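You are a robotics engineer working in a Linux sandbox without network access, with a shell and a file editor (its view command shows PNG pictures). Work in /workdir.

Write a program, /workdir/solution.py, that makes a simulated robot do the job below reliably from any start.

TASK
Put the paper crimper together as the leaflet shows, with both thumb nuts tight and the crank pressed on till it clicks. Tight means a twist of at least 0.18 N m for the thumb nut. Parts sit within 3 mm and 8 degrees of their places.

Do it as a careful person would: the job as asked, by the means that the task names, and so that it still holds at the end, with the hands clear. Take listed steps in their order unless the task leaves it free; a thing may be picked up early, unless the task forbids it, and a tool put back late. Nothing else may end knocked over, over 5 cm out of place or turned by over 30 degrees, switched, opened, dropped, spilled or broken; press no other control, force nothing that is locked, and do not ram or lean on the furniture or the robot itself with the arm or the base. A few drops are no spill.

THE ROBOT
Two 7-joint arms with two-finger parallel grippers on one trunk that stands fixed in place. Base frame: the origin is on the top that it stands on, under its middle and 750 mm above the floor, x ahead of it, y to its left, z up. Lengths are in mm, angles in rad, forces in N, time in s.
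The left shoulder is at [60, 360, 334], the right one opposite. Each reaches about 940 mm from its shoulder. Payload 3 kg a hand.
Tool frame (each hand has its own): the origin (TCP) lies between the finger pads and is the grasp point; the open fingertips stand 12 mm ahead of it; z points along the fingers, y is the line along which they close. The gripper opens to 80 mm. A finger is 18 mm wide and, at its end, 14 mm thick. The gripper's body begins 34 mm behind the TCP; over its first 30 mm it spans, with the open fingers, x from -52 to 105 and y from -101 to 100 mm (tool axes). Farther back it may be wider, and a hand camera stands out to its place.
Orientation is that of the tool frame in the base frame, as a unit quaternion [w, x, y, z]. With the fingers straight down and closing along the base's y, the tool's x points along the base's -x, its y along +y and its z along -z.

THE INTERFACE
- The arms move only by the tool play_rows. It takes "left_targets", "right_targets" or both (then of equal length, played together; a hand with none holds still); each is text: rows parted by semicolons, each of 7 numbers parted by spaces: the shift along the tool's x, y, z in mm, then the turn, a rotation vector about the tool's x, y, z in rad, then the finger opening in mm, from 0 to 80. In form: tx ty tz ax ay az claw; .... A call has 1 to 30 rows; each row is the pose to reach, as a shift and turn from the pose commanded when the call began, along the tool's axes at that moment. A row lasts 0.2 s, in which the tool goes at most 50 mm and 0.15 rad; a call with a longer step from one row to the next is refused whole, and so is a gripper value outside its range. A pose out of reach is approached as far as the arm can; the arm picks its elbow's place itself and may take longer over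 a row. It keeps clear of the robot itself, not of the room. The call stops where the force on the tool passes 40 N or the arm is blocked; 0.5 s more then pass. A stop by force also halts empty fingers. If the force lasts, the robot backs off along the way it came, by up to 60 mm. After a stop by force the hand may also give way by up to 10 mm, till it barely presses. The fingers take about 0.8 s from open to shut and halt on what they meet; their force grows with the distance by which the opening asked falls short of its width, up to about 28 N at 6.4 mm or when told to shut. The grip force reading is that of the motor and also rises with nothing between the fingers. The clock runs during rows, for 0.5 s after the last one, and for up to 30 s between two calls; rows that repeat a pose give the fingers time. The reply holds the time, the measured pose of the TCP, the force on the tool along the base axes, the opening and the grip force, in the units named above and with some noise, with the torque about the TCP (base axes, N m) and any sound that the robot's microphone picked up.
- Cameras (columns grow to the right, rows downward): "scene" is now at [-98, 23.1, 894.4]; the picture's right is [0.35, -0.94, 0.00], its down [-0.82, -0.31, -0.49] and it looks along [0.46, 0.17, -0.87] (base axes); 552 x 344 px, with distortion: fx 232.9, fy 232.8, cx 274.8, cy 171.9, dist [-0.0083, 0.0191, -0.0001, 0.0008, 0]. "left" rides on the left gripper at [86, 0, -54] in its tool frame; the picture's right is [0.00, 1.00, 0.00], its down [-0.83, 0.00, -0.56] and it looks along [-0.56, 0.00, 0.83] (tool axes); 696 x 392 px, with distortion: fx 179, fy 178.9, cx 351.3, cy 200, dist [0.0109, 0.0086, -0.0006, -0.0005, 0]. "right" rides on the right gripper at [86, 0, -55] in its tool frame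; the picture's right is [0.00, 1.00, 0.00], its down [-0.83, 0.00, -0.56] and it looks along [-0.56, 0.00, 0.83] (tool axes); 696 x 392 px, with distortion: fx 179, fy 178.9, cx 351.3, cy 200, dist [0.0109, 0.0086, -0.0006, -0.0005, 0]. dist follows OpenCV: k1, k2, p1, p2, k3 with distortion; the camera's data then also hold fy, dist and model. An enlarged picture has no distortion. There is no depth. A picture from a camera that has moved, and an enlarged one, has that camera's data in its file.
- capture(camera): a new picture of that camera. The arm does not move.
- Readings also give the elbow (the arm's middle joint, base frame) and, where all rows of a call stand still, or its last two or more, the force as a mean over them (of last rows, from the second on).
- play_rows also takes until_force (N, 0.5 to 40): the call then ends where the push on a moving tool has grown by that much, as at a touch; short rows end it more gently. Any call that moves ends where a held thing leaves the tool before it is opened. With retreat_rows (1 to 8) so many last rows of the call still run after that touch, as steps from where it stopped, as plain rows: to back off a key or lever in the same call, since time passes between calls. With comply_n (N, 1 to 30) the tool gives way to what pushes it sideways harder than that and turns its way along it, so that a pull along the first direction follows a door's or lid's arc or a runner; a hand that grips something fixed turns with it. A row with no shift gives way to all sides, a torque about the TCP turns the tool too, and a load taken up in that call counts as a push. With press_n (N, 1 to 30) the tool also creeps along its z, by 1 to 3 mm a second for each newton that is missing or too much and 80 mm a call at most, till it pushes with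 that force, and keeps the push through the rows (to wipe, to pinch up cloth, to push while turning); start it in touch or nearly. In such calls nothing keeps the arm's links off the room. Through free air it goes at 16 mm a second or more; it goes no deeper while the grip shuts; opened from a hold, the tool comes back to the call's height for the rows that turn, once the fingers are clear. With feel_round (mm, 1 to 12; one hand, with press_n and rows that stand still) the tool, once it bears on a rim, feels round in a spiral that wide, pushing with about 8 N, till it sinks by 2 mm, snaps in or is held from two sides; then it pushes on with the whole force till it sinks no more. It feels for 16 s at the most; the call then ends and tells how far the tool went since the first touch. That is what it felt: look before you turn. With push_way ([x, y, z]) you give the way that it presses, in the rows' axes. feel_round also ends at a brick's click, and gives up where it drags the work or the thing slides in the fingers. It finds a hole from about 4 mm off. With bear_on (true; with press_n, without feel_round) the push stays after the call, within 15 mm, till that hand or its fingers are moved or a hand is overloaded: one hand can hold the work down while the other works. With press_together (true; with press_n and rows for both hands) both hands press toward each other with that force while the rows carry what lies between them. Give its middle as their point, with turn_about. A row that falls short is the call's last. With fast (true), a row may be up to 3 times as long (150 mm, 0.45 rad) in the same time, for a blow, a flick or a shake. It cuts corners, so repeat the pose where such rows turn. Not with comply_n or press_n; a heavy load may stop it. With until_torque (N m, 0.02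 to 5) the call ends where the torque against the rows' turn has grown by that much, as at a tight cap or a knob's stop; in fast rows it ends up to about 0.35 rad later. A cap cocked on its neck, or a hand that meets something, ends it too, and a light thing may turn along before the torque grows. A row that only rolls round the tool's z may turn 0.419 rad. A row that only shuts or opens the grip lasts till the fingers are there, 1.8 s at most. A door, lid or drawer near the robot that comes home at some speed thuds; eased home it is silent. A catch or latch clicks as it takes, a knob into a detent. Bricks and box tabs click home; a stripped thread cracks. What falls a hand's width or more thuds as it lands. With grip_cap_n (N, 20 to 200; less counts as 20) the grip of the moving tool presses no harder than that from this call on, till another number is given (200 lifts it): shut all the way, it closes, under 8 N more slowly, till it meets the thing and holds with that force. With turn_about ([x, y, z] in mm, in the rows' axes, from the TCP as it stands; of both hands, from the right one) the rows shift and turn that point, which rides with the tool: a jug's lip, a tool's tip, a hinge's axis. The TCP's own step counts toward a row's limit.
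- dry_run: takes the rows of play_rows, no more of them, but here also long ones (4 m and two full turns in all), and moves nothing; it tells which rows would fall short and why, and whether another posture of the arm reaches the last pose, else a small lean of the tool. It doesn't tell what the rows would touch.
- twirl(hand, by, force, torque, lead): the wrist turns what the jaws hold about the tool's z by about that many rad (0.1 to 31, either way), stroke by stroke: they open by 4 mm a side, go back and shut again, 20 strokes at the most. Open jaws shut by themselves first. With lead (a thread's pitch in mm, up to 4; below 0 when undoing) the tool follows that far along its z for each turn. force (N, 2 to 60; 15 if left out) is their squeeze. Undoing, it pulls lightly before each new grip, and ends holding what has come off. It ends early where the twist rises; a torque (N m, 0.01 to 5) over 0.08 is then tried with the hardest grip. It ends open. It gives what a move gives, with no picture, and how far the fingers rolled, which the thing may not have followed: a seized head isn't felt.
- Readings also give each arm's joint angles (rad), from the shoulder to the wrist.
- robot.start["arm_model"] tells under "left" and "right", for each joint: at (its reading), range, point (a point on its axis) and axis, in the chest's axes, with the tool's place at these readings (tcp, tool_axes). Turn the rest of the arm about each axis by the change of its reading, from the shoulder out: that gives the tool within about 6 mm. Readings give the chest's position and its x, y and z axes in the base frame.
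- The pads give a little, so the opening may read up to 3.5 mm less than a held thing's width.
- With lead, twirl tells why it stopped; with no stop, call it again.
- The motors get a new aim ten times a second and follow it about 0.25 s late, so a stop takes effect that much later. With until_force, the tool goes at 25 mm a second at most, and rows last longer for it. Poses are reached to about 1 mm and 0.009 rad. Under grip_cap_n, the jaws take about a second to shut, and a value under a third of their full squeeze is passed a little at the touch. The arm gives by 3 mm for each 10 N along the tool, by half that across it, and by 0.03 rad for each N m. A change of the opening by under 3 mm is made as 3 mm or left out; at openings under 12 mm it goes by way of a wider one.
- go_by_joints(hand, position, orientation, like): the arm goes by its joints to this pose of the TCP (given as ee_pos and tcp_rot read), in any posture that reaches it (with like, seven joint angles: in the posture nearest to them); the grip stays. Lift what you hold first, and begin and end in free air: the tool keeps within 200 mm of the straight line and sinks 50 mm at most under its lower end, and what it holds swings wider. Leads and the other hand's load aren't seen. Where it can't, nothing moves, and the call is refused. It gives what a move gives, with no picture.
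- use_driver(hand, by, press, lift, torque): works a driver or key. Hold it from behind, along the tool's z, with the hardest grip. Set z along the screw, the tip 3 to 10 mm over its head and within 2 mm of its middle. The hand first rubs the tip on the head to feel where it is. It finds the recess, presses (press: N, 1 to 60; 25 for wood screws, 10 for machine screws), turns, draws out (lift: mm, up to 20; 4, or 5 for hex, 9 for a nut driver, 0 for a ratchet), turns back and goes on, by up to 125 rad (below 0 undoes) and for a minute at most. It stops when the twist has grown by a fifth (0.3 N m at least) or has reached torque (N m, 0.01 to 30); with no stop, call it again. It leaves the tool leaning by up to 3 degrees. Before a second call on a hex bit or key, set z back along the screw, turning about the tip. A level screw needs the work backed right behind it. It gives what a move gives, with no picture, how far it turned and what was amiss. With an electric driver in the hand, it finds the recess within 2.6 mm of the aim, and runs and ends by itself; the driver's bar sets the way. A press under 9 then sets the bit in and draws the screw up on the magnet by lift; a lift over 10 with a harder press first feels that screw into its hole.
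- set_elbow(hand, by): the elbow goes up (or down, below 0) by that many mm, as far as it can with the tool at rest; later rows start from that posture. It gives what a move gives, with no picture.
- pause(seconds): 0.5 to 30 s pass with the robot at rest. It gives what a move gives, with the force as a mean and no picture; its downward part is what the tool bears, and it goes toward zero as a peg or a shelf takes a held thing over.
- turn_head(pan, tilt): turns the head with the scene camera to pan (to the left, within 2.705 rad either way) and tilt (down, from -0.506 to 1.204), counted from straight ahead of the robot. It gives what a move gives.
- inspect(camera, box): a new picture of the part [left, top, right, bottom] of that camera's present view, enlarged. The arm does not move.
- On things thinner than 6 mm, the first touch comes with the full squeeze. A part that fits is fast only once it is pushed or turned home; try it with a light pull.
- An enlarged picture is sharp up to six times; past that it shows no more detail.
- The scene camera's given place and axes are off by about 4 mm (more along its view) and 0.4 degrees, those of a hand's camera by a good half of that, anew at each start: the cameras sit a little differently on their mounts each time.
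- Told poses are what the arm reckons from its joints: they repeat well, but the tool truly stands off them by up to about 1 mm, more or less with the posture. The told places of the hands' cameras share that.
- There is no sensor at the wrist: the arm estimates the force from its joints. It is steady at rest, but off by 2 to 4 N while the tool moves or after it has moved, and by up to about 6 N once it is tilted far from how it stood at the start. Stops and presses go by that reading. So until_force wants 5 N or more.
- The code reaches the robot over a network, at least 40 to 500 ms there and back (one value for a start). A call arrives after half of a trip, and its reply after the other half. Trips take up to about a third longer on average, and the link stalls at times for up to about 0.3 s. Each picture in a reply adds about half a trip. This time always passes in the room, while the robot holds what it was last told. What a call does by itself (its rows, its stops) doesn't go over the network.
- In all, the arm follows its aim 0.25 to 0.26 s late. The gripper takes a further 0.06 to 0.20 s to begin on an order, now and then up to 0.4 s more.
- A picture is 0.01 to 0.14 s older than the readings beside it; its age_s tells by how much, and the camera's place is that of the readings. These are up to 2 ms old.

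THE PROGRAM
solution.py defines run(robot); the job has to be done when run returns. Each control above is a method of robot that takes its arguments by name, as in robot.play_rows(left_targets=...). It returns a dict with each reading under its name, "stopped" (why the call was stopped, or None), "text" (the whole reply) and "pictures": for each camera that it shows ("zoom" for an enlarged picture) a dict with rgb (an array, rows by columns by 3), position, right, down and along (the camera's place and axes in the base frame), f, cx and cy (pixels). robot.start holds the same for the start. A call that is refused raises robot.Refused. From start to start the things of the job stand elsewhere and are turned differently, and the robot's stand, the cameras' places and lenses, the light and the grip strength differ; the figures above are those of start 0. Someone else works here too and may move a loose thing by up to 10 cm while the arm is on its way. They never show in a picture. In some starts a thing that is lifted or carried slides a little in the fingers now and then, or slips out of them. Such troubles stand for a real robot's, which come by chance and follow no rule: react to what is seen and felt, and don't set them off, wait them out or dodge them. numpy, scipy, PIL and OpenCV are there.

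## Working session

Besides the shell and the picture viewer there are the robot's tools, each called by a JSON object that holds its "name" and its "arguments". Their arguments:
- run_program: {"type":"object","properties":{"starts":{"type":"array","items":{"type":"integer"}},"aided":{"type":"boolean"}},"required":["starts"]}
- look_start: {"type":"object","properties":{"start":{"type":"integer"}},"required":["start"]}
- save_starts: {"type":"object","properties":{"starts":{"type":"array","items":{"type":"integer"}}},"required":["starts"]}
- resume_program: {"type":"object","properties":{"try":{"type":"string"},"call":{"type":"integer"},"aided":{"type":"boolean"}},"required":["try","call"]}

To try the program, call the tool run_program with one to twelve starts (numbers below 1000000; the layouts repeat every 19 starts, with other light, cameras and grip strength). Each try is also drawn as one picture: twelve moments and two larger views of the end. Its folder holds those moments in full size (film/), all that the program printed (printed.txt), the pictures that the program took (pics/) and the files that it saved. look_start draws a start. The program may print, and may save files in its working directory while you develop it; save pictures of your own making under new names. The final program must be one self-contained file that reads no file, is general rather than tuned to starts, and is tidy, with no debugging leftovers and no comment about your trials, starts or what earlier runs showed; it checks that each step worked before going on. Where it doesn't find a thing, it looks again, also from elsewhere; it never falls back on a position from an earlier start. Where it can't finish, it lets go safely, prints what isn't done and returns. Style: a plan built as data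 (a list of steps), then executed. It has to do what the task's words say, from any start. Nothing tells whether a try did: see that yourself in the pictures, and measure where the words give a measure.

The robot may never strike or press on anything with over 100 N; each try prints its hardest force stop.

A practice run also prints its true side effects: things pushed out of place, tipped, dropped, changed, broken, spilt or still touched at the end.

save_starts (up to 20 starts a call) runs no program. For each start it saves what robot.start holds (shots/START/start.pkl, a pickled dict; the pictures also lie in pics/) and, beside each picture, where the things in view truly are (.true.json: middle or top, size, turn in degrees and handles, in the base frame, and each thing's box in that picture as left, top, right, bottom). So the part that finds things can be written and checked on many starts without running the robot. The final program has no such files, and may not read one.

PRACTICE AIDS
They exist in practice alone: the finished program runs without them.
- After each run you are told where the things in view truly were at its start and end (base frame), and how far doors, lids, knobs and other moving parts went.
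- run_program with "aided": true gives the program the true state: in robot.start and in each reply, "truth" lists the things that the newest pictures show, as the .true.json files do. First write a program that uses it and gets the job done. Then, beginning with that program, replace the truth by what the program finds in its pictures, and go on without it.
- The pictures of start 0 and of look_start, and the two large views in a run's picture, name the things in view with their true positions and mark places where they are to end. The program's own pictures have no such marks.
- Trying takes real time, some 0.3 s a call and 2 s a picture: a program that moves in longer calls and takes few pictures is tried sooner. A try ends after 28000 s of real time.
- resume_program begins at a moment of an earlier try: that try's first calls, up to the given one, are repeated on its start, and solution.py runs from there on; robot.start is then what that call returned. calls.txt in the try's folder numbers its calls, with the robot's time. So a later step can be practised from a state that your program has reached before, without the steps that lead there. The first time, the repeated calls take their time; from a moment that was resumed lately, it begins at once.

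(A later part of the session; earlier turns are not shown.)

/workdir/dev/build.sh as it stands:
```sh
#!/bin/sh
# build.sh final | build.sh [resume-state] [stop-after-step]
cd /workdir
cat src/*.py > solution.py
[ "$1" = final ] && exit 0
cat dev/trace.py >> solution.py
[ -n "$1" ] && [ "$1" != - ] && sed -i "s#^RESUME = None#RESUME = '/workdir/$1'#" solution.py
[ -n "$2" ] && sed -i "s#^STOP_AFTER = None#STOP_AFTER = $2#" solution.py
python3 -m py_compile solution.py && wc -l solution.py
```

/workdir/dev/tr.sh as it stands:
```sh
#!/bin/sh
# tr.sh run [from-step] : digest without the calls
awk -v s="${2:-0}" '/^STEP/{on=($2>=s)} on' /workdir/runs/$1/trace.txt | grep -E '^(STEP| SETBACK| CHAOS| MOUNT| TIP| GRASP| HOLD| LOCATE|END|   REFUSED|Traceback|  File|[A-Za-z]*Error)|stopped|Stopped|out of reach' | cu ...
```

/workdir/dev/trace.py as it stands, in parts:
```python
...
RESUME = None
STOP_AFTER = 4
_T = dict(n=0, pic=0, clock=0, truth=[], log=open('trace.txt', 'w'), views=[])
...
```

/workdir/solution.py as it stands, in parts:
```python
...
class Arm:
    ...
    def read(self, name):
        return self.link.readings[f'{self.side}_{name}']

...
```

```bash
cd /workdir && sh dev/tr.sh 047_start67 4 215 | grep -v "_base True" | head -60; echo; sh dev/tr.sh 047_start80 4 260 | grep -v "_base True" | head -50
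```

```text
STEP 4 drive roller on the pink pin call 146 t 203.2
 GRASP drive roller ('right', 'grip', [6], 'w', 46, 'cant', 0, 'cost 1.1', 'direct', True, '[173.37 247.06  42.84]', '[-0.3   0.09 -0.95]') 0.3s
 LOCATE o019_drive_roller True [172.29 248.45   5.38] lean 0.0 yaw 8.7 moved [ 0.28  0.98 -0.09] sup 0.93 mid [172.3 248.5  37. ] TRUE [172.0, 248.0, 38.0] yaw -171.0 tilt 0  0.1s
 GRASP drive roller ('right', 'grip', [6], 'w', 46, 'cant', 0, 'cost 1.1', 'direct', True, '[173.65 248.03  42.75]', '[-0.3   0.09 -0.95]') 0.3s
 CHAOS slip drive roller [165.86 246.94 104.97] lean 2.5 yaw 60.2
 SETBACK the drive roller is no longer in the hand
 GRASP drive roller ('right', 'grip', [12], 'w', 46, 'cant', 0, 'cost 3.2', 'direct', True, '[152.32 247.12  42.65]', '[-0.2   0.28 -0.94]') 2.9s
 LOCATE o021_drive_roller True [155.76 251.56   3.35] lean 10.7 yaw -165.7 moved [-1.24  2.35 -1.2 ] sup 0.89 mid [149.9 251.2  34.4] TRUE [150.0, 251.0, 35.0] yaw -166.0 tilt 11  0.4s
 GRASP drive roller ('right', 'grip', [12], 'w', 46, 'cant', 0, 'cost 2.7', 'direct', True, '[149.86 248.75  41.23]', '[-0.04  0.41 -0.91]') 2.4s
 CHAOS slip drive roller [156.93 242.22  89.75] lean 17.0 yaw 17.1
 SETBACK the drive roller is no longer in the hand
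 GRASP drive roller ('right', 'grip', [27], 'w', 36, 'cant', 0, 'cost 8.2', 'direct', False, '[142.55 157.99  42.3 ]', '[-0.08  0.04 -1.  ]') 0.5s
 LOCATE o023_drive_roller True [156.56 151.21  21.58] lean 89.8 yaw -118.3 moved [  6.7  -23.22  -1.72] sup 0.73 mid [128.6 166.   21.7] TRUE [129.0, 165.0, 24.0] yaw -118.0 tilt 90  14.4s
 GRASP drive roller ('right', 'grip', [25], 'w', 48, 'cant', 0, 'cost 8.6', 'direct', False, '[136.13 162.94  26.5 ]', '[-0.57  0.15 -0.81]') 0.4s
 GRASP drive roller ('right', 'grip', [27], 'w', 36, 'cant', 0, 'cost 7.6', 'direct', False, '[179.68  16.98  42.98]', '[-0.  0. -1.]') 0.5s
 GRASP drive roller ('right', 'grip', [27], 'w', 36, 'cant', 0, 'cost 8.3', 'direct', False, '[173.69  95.21  43.26]', '[ 0.14 -0.08 -0.99]') 0.9s
 GRASP drive roller ('right', 'grip', [27], 'w', 36, 'cant', 0, 'cost 7.9', 'direct', False, '[257.15 266.94  49.26]', '[ 0.04 -0.15 -0.99]') 0.5s
 GRASP drive roller ('right', 'grip', [27], 'w', 36, 'cant', 0, 'cost 7.7', 'direct', False, '[179.55 176.03  42.98]', '[ 0.  0. -1.]') 0.4s
 GRASP drive roller ('right', 'grip', [27], 'w', 36, 'cant', 0, 'cost 7.6', 'direct', False, '[183.6   81.62  42.98]', '[-0.  0. -1.]') 0.6s
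 GRASP drive roller ('right', 'grip', [27], 'w', 36, 'cant', 0, 'cost 7.6', 'direct', False, '[179.53  16.74  42.03]', '[-0.  0. -1.]') 0.5s
 LOCATE o024_drive_roller True [193.32  30.16  23.13] lean 90.7 yaw -45.5 moved [1.   0.74 0.09] sup 0.70 mid [170.8   8.   22.8] TRUE [170.0, 8.0, 24.0] yaw -45.0 tilt 90  0.1s
 GRASP drive roller ('right', 'grip', [27], 'w', 36, 'cant', 0, 'cost 7.6', 'direct', False, '[180.19  17.52  41.92]', '[ 0.01  0.   -1.  ]') 0.5s
 GRASP drive roller ('right', 'grip', [28], 'w', 36, 'cant', 0, 'cost 8.1', 'direct', False, '[185.23  11.04  41.41]', '[ 0.01  0.01 -1.  ]') 0.6s
 GRASP drive roller ('right', 'grip', [29], 'w', 36, 'cant', 0, 'cost 8.0', 'direct', False, '[185.38 182.03  41.26]', '[-0.13 -0.14 -0.98]') 0.5s
 GRASP drive roller ('right', 'grip', [28], 'w', 36, 'cant', 0, 'cost 8.1', 'direct', False, '[185.23  85.33  41.41]', '[ 0.01  0.01 -1.  ]') 0.6s
 GRASP drive roller ('right', 'grip', [29], 'w', 36, 'cant', 0, 'cost 8.0', 'direct', False, '[183.48  89.99  41.26]', '[ 0.01 -0.19 -0.98]') 0.6s
 GRASP drive roller ('right', 'grip', [28], 'w', 36, 'cant', 0, 'cost 8.2', 'direct', False, '[173.61  66.49  41.41]', '[ 0.01 -0.01 -1.  ]') 0.9s
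 GRASP drive roller ('right', 'grip', [28], 'w', 36, 'cant', 0, 'cost 8.2', 'direct', False, '[178.21  95.03  41.41]', '[-0.    0.01 -1.  ]') 0.6s
 GRASP drive roller ('right', 'grip', [28], 'w', 36, 'cant', 0, 'cost 8.3', 'direct', False, '[166.39  96.94  41.41]', '[-0.01  0.01 -1.  ]') 0.9s
 GRASP drive roller ('right', 'grip', [29], 'w', 36, 'cant', 0, 'cost 8.0', 'direct', False, '[178.27  68.24  41.26]', '[-0.19 -0.01 -0.98]') 0.5s
 GRASP drive roller ('right', 'grip', [20], 'w', 48, 'cant', 0, 'cost 8.0', 'direct', False, '[168.46  81.68  29.28]', '[-0.51  0.01 -0.86]') 0.5s
 GRASP drive roller ('left', 'grip', [28], 'w', 36, 'cant', 0, 'cost 8.5', 'direct', False, '[160.57  72.22  43.22]', '[-0.31  0.3  -0.9 ]') 0.5s
 GRASP drive roller ('right', 'grip', [28], 'w', 36, 'cant', 0, 'cost 8.1', 'direct', False, '[185.1   11.25  40.01]', '[ 0.01  0.01 -1.  ]') 0.4s
 LOCATE o025_drive_roller True [192.98  30.49  21.27] lean 89.9 yaw 134.6 moved [ 0.56  0.73 -1.76] sup 0.69 mid [170.5   8.3  21.3] TRUE [170.0, 8.0, 23.0] yaw -45.0 tilt 90  0.1s
 GRASP drive roller ('right', 'grip', [28], 'w', 36, 'cant', 0, 'cost 8.1', 'direct', False, '[186.    11.98  38.4 ]', '[-0.01  0.01 -1.  ]') 0.4s
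 GRASP drive roller ('right', 'grip', [24], 'w', 48, 'cant', 0, 'cost 8.3', 'direct', False, '[173.29  10.66  30.03]', '[-0.  0. -1.]') 0.5s
 GRASP drive roller ('right', 'grip', [29], 'w', 36, 'cant', 0, 'cost 8.0', 'direct', False, '[185.41 181.77  41.15]', '[-0.13 -0.13 -0.98]') 0.4s
 GRASP drive roller ('right', 'grip', [24], 'w', 48, 'cant', 0, 'cost 8.3', 'direct', False, '[173.29  84.94  30.03]', '[-0.  0. -1.]') 0.5s
 GRASP drive roller ('right', 'grip', [24], 'w', 48, 'cant', 0, 'cost 8.3', 'direct', False, '[170.05  86.32  30.03]', '[-0. -0. -1.]') 0.5s
 GRASP drive roller ('right', 'grip', [29], 'w', 36, 'cant', 0, 'cost 8.2', 'direct', False, '[183.63  81.57  43.01]', '[ 0.    0.26 -0.97]') 0.5s
 GRASP drive roller ('right', 'grip', [27], 'w', 36, 'cant', 0, 'cost 8.6', 'direct', False, '[179.54  71.97  43.01]', '[ 0.  0. -1.]') 0.8s
 GRASP drive roller ('right', 'grip', [29], 'w', 36, 'cant', 0, 'cost 8.8', 'direct', False, '[160.46  91.45  43.01]', '[-0.18 -0.18 -0.97]') 0.8s
 GRASP drive roller ('right', 'grip', [20], 'w', 48, 'cant', 0, 'cost 8.0', 'direct', False, '[168.39  81.74  29.23]', '[-0.5   0.   -0.87]') 0.5s
 GRASP drive roller ('right', 'grip', [24], 'w', 48, 'cant', 0, 'cost 8.3', 'direct', False, '[166.71  78.49  30.03]', '[ 0. -0. -1.]') 0.5s
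 GRASP drive roller ('right', 'grip', [24], 'w', 48, 'cant', 0, 'cost 8.3', 'direct', False, '[173.05  10.07  29.29]', '[-0. -0. -1.]') 0.5s
 LOCATE o026_drive_roller True [193.69  30.92  22.58] lean 89.8 yaw 134.5 moved [ 1.42  1.89 -0.69] sup 0.70 mid [171.2   8.7  22.7] TRUE [170.0, 8.0, 23.0] yaw -45.0 tilt 90  0.1s
 GRASP drive roller ('right', 'grip', [24], 'w', 48, 'cant', 0, 'cost 8.3', 'direct', False, '[174.48  11.97  28.67]', '[-0. -0. -1.]') 0.5s
 GRASP drive roller ('left', 'grip', [29], 'w', 36, 'cant', 0, 'cost 8.3', 'direct', False, '[179.73  17.03  43.04]', '[-0.18  0.18 -0.97]') 0.5s
 GRASP drive roller ('left', 'grip', [29], 'w', 36, 'cant', 0, 'cost 8.3', 'direct', False, '[179.6   17.07  42.98]', '[-0.18  0.18 -0.97]') 0.5s
 GRASP drive roller ('right', 'grip', [27], 'w', 36, 'cant', 0, 'cost 8.6', 'direct', False, '[179.73  91.32  43.04]', '[-0. -0. -1.]') 0.5s
 GRASP drive roller ('right', 'grip', [27], 'w', 36, 'cant', 0, 'cost 8.6', 'direct', False, '[179.6   91.35  42.98]', '[ 0. -0. -1.]') 0.5s
 GRASP drive roller ('right', 'grip', [27], 'w', 36, 'cant', 0, 'cost 8.6', 'direct', False, '[170.09  95.38  43.04]', '[ 0. -0. -1.]') 0.5s
 GRASP drive roller ('right', 'grip', [27], 'w', 36, 'cant', 0, 'cost 8.6', 'direct', False, '[169.97  95.31  42.98]', '[ 0. -0. -1.]') 0.5s
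 GRASP drive roller ('left', 'grip', [27], 'w', 36, 'cant', 0, 'cost 9.1', 'direct', False, '[166.07  66.25  41.15]', '[-0.3   0.31 -0.9 ]') 0.4s
 GRASP drive roller ('left', 'grip', [27], 'w', 36, 'cant', 0, 'cost 9.2', 'direct', False, '[166.23  66.25  41.08]', '[-0.31  0.31 -0.9 ]') 0.4s
 GRASP drive roller ('right', 'grip', [20], 'w', 48, 'cant', 0, 'cost 7.9', 'direct', False, '[168.4   81.71  29.17]', '[-0.5   0.   -0.87]') 0.5s
 GRASP drive roller ('right', 'grip', [29], 'w', 36, 'cant', 0, 'cost 8.2', 'direct', False, '[183.67  81.63  43.04]', '[-0.    0.26 -0.97]') 0.4s
 GRASP drive roller ('right', 'grip', [29], 'w', 36, 'cant', 0, 'cost 8.2', 'direct', False, '[183.6   81.74  42.98]', '[ 0.    0.26 -0.97]') 0.5s
 GRASP drive roller ('right', 'grip', [20], 'w', 48, 'cant', 0, 'cost 7.9', 'direct', False, '[168.38  81.72  29.27]', '[-0.5   0.   -0.87]') 0.5s
 GRASP drive roller ('right', 'grip', [29], 'w', 36, 'cant', 0, 'cost 7.9', 'direct', False, '[178.16  68.    41.15]', '[-0.19  0.   -0.98]') 0.5s

STEP 4 drive roller on the pink pin call 164 t 247.0
 GRASP drive roller ('right', 'grip', [0], 'w', 46, 'cant', 0, 'cost 0.1', 'direct', True, '[250.3  166.27  39.83]', '[ 0.    0.01 -1.  ]') 0.2s
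 LOCATE o018_drive_roller True [250.09 166.23   5.67] lean 0.0 yaw -7.0 moved [-0.37 -0.41 -0.16] sup 0.91 mid [250.1 166.2  37.3] TRUE [251.0, 166.0, 38.0] yaw -84.0 tilt 0  0.4s
 LOCATE o019_bridge True [360.07 244.56  18.1 ] lean 0.0 yaw 89.7 moved [ 0.57 -0.09  0.31] sup 0.62 mid [360.1 244.6  22.1] TRUE [360.0, 245.0, 22.0] yaw -90.0 tilt 0  0.4s
 GRASP drive roller ('right', 'grip', [0], 'w', 46, 'cant', 0, 'cost 0.1', 'direct', True, '[250.09 166.23  39.67]', '[-0. -0. -1.]') 0.2s
 CHAOS slip drive roller [244.58 166.49  94.34] lean 4.1 yaw -7.0
 SETBACK the drive roller is no longer in the hand
 GRASP drive roller ('right', 'grip', [27], 'w', 36, 'cant', 0, 'cost 7.9', 'direct', False, '[176.41  90.95  42.3 ]', '[-0.06 -0.05 -1.  ]') 0.9s
 LOCATE o021_drive_roller True [165.36 104.58  23.73] lean 90.1 yaw 143.2 moved [-0.87 -0.93  0.66] sup 0.79 mid [181.6  77.5  23.7] TRUE [183.0, 78.0, 24.0] yaw -149.0 tilt 90  0.7s
 GRASP drive roller ('right', 'grip', [18], 'w', 48, 'cant', 0, 'cost 4.8', 'direct', True, '[181.19  76.72  26.89]', '[-0.33  0.78 -0.53]') 1.8s
 CHAOS slip drive roller [168.63 111.2  104.23] lean 89.8 yaw -144.3
 SETBACK the drive roller is no longer in the hand
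 GRASP drive roller ('right', 'grip', [21], 'w', 48, 'cant', 0, 'cost 8.8', 'direct', False, '[184.33 100.31  30.04]', '[-0.27 -0.15 -0.95]') 0.2s
 LOCATE o023_drive_roller True [169.02 111.78  22.35] lean 90.0 yaw 35.6 moved [  4.48  23.39 -18.66] sup 0.76 mid [187.5  86.1  22.4] TRUE [188.0, 86.0, 24.0] yaw -144.0 tilt 90  0.6s
 GRASP drive roller ('right', 'grip', [15], 'w', 46, 'cant', 0, 'cost 4.6', 'direct', True, '[190.33  80.48  27.24]', '[-0.34  0.75 -0.56]') 1.2s
   243 t372 go_b like=[0.63, 0.39, 0.35, 2.08, -0.06, 1.33, -2.98] positio=[306.18, 15.21, 138.35] -> r [186.7, 89.6, 143.0] F [-0.4, -0.8, -1.5] Tz 0.17 w 35.5 ['heard: thud', 'stopped (right hand): the held thing left the tool; the commanded pose is now the 
 SETBACK the right arm was stopped on its way
 SETBACK the drive roller is no longer in the hand
 GRASP drive roller ('left', 'grip', [27], 'w', 36, 'cant', 0, 'cost 7.9', 'direct', False, '[198.91 -50.83  42.79]', '[-0.04  0.03 -1.  ]') 1.1s
 LOCATE o025_drive_roller True [199.63 -32.14  23.82] lean 89.8 yaw 170.0 moved [-2.81  0.73 -0.26] sup 0.75 mid [192.1 -62.8  23.9] TRUE [193.0, -64.0, 24.0] yaw 166.0 tilt 90  1.2s
 GRASP drive roller ('left', 'grip', [27], 'w', 36, 'cant', 0, 'cost 7.8', 'direct', False, '[191.96 -48.74  42.55]', '[ 0.18 -0.05 -0.98]') 1.0s
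 GRASP drive roller ('left', 'grip', [29], 'w', 36, 'cant', 0, 'cost 8.0', 'direct', False, '[179.13 -24.1   39.85]', '[-0.19  0.31 -0.93]') 0.8s
 GRASP drive roller ('left', 'grip', [15], 'w', 46, 'cant', 0, 'cost 4.5', 'direct', True, '[175.27 -63.5   28.1 ]', '[-0.68 -0.44 -0.59]') 2.0s
 GRASP drive roller ('right', 'grip', [18], 'w', 48, 'cant', 0, 'cost 4.9', 'direct', True, '[184.27  -6.81  27.72]', '[-0.06 -0.85 -0.53]') 1.5s
 GRASP drive roller ('right', 'grip', [15], 'w', 46, 'cant', 0, 'cost 4.1', 'direct', True, '[171.36 -60.76  28.1 ]', '[-0.17 -0.79 -0.59]') 2.3s
 GRASP drive roller ('left', 'grip', [29], 'w', 36, 'cant', 0, 'cost 8.1', 'direct', False, '[201.67 -13.3   39.85]', '[-0.31 -0.19 -0.93]') 1.3s
 GRASP drive roller ('left', 'grip', [20], 'w', 48, 'cant', 0, 'cost 7.9', 'direct', False, '[183.35  -6.54  29.67]', '[-0.12  0.51 -0.85]') 1.1s
 GRASP drive roller ('left', 'grip', [29], 'w', 36, 'cant', 0, 'cost 7.9', 'direct', False, '[169.9  -52.77  43.2 ]', '[-0.08  0.02 -1.  ]') 1.2s
 GRASP drive roller ('left', 'grip', [29], 'w', 36, 'cant', 0, 'cost 7.9', 'direct', False, '[184.9    6.66  43.2 ]', '[-0.08  0.02 -1.  ]') 1.4s
 GRASP drive roller ('left', 'grip', [29], 'w', 36, 'cant', 0, 'cost 7.9', 'direct', False, '[ 274.9  -141.92   49.2 ]', '[-0.08  0.02 -1.  ]') 0.9s
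 GRASP drive roller ('left', 'grip', [29], 'w', 36, 'cant', 0, 'cost 8.0', 'direct', False, '[194.89   2.6   43.2 ]', '[-0.04  0.07 -1.  ]') 0.6s
 GRASP drive roller ('left', 'grip', [29], 'w', 36, 'cant', 0, 'cost 7.9', 'direct', False, '[ 264.97 -146.11   49.2 ]', '[-0.07 -0.04 -1.  ]') 0.9s
 GRASP drive roller ('left', 'grip', [29], 'w', 36, 'cant', 0, 'cost 8.0', 'direct', False, '[ 265.11 -166.03   49.2 ]', '[ 0.04 -0.07 -1.  ]') 0.8s
 GRASP drive roller ('left', 'grip', [29], 'w', 36, 'cant', 0, 'cost 8.0', 'direct', False, '[ 282.64 -171.94   45.85]', '[-0.35  0.09 -0.93]') 0.8s
 GRASP drive roller ('left', 'grip', [29], 'w', 36, 'cant', 0, 'cost 8.0', 'direct', False, '[ 280.87 -139.33   45.85]', '[ 0.19 -0.31 -0.93]') 1.1s
 GRASP drive roller ('left', 'grip', [22], 'w', 48, 'cant', 0, 'cost 7.7', 'direct', False, '[ 274.67 -158.09   35.57]', '[ 0.45 -0.31 -0.84]') 1.1s
 GRASP drive roller ('left', 'grip', [22], 'w', 48, 'cant', 0, 'cost 7.7', 'direct', False, '[ 273.76 -154.29   35.57]', '[-0.54 -0.1  -0.84]') 1.4s
 GRASP drive roller ('left', 'grip', [19], 'w', 48, 'cant', 0, 'cost 7.7', 'direct', False, '[169.39 -67.21  28.35]', '[-0.29  0.71 -0.63]') 1.0s
 GRASP drive roller ('left', 'grip', [20], 'w', 48, 'cant', 0, 'cost 8.0', 'direct', False, '[183.21  -7.96  29.67]', '[-0.45  0.27 -0.85]') 0.6s
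 GRASP drive roller ('left', 'grip', [22], 'w', 48, 'cant', 0, 'cost 7.1', 'direct', False, '[ 333.35 -199.68   35.67]', '[-0.12  0.51 -0.85]') 1.2s
 GRASP drive roller ('left', 'grip', [29], 'w', 36, 'cant', 0, 'cost 7.9', 'direct', False, '[ 320.92 -200.67   49.2 ]', '[-0.02 -0.08 -1.  ]') 0.4s
 GRASP drive roller ('left', 'grip', [24], 'w', 48, 'cant', 0, 'cost 8.3', 'direct', False, '[189.1  -10.06  30.34]', '[ 0.06  0.26 -0.97]') 0.6s
 GRASP drive roller ('right', 'grip', [29], 'w', 36, 'cant', 0, 'cost 8.3', 'direct', False, '[ 290.94 -148.36   45.85]', '[-0.09 -0.35 -0.93]') 1.3s
   274 t456 play left_ta=14 rows ..-4.82 -0.15 25.55 -0 -0 0 0 until_f=10 -> l [170.7, -81.8, 44.4] F [-1.7, 0.1, 1.3] Tz 0.09 w 35.8 ["stopped in row 14 (left hand): the force on the tool changed by as much as was asked; the commanded pose now lies on the row
 GRASP drive roller ('right', 'grip', [15], 'w', 46, 'cant', 0, 'cost 4.1', 'direct', True, '[171.97 -61.57  31.05]', '[-0.18 -0.79 -0.59]') 1.9s
 LOCATE o026_drive_roller True [138.02 -91.48  24.52] lean 91.3 yaw -15.3 moved [-24.87   6.83  -2.93] sup 0.58 mid [146.1 -60.9  23.8] TRUE [148.0, -61.0, 24.0] yaw -15.0 tilt 90  13.4s
 GRASP drive roller ('right', 'grip', [17], 'w', 46, 'cant', -10, 'cost 4.9', 'direct', True, '[148.17 -54.94  27.14]', '[-0.45 -0.72 -0.53]') 0.7s
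 HOLD o028_held shift [-0.72  0.64 -1.55] turn [  1.07  -3.29 -11.75] sup 0.64 [305.84  11.17 101.99] lean 8.3 yaw -19.1 mid [301.4  10.1 133.3] TRUE [302.0, 11.0, 132.0] yaw -56.0 tilt 8
   310 t530 play right_t=9 rows ..5.3 -1.29 8.38 0 0 0 0 until_f=10 -> r [302.2, 7.7, 87.3] F [-1.7, -0.8, 0.5] Tz 0.0 w 46.3 ["stopped in row 8 (right hand): the force on the tool changed by as much as was asked; the commanded pose now lies on the row's line,
 SETBACK the drive roller does not sit in the fingers as it should
```

```bash
cd /workdir && sed -i 's/^STOP_AFTER = 4/STOP_AFTER = None/' dev/trace.py && sh dev/build.sh final && wc -l solution.py && awk 'length>100{print FILENAME": "FNR}' solution.py; grep -nE "truth|open\(|pickle|trace|imwrite|TODO|debug|start [0-9]|aided" solution.py; python3 -m pyflakes solution.py 2>&1 | head; python3 - <<'E'
import ast,re
s=open('/workdir/solution.py').read(); t=ast.parse(s)
names=set()
for n in ast.walk(t):
    if isinstance(n,(ast.FunctionDef,ast.ClassDef)): names.add(n.name)
    if isinstance(n,ast.Name) and isinstance(n.ctx,ast.Store): names.add(n.id)
    if isinstance(n,ast.Attribute) and isinstance(n.ctx,ast.Store): names.add(n.attr)
print('used once:',[n for n in names if len(re.findall(r'\b'+re.escape(n)+r'\b',s))<2])
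E
diff /tmp/solution_v1.py solution.py; grep -n "print(" solution.py; grep -n "#" solution.py | grep -v "# ----"
```

```text
2092 solution.py
python3.13: No module named pyflakes
used once: ['run', '__iter__']
622a623,624
>         if kind not in PARTS:
>             return 0.0
696a699,710
> def along_the_teeth(view, T, pivot):
>     """The pose of a roller, tilted every way in which its axis runs as its teeth do in a view."""
>     centre, steps = carry(T, pivot), span(-12, 12, 0.5)
>     patch = sample(view.lab, view.project(centre + np.dstack(np.meshgrid(steps, steps, [0]))))
>     by_y, by_x = np.gradient(patch[..., 0])
>     across = pose(centre) @ turn('z', np.angle(((by_x + 1j * by_y) ** 2).sum(), deg=True) / 2)
>     eye = carry(inv(across), view.pose[:3, 3])
>     across = across @ turn('y', np.degrees(np.arctan2(eye[0], eye[2])))
>     return [across @ turn('x', tilt) @ turn('z', roll) @ pose(-pivot)
>             for tilt in range(0, 360, 15) for roll in (0, -9, 9)]
> 
> 
726,729c740,746
<     if merit(T) < SURE and lean(thing.pose) > 20:
<         T = best([T] + swivels(thing.pose, pivot), slack)
<         T = best([near @ turn('z', roll) for near in [T, *scatter(T, 3)] for roll in (0, -9, 9)],
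<                  slack)
---
>     if merit(T) < SURE and not flat and (thing.seat is None or lean(thing.pose) > 20):
>         starts = swivels(thing.pose, pivot)
>         for near in scatter(thing.pose, 5, 5) if 'roller' in thing.kind else ():
>             starts += along_the_teeth(views[-1], near, pivot)
>         T = best([T] + starts, slack)
>         T = best([near @ turn('z', roll) for near in [T, *scatter(T, 3), *scatter(T, 8)]
>                   for roll in (0, -9, 9)], slack)
1233c1250
<     hub = 17.7 - 5.3 * np.tan(slant) - PAD_HALF / np.cos(slant)
---
>     hub = 15.9 - 5.3 * np.tan(slant) - PAD_HALF / np.cos(slant)
1534c1551,1552
<         if not locate(views, thing, self.things):
---
>         if not (locate(views, thing, self.things)
>                 or near and locate(self.glances(arm, thing.skin, 20), thing, self.things)):
1703a1722
>         self.detours.append(grasp.grip)
1706a1726
>         self.detours.pop()
2058:                print(f'{name}: {setback}')
2089:                print(f'hands clear: {setback}')
2090:            print('Not done:', '; '.join(step[0] for step in PLAN[number:]))
2092:    print('The paper crimper is put together.')
502:# Colours as log(red / green) and log(blue / green), counted from the table top's.
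506:# For each kind, in the order of the search: its colour, the coloured pieces, the ways it may rest.
526:# Flat things that others may lie on: half their length and width, and their height.
530:CRADLE_TOP = 18                     # the bridge lies on blocks of its board
531:LIKELY, SURE = 0.45, 0.56           # shares of an outline that have to lie on edges
532:CHANCE = 0.33                       # the share that does so in a wrong pose
533:WORK_AREA = (60, 540, -440, 500)    # x from, to; y from, to
534:MAST_SHADOW = 110                   # nearer to the trunk, the robot hides the table
1010:FLIPPED_WRIST = 8.0     # the cost of a posture that is hard to get into
1011:INNER_REACH = 340       # nearer to its shoulder, an arm has to twist itself to reach the table
1033:    # What stands behind the leaflet's line is not surveyed, so that line is kept as a wall.
1392:MISHAPS = Setback, ValueError, IndexError    # the last two come of searches that find nothing
1403:        self.shunned, self.detours = [], []     # ways and grips that have not worked
1404:        self.misseen = []                       # things that a close look has not found
```

```bash
cd /workdir && cp solution.py /tmp/solution_v2.py && rm -rf /tmp/src_v2 && cp -r src /tmp/src_v2 && md5sum solution.py
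```

```text
e935ba8f9d8f18dfd175a123add48707  solution.py
```

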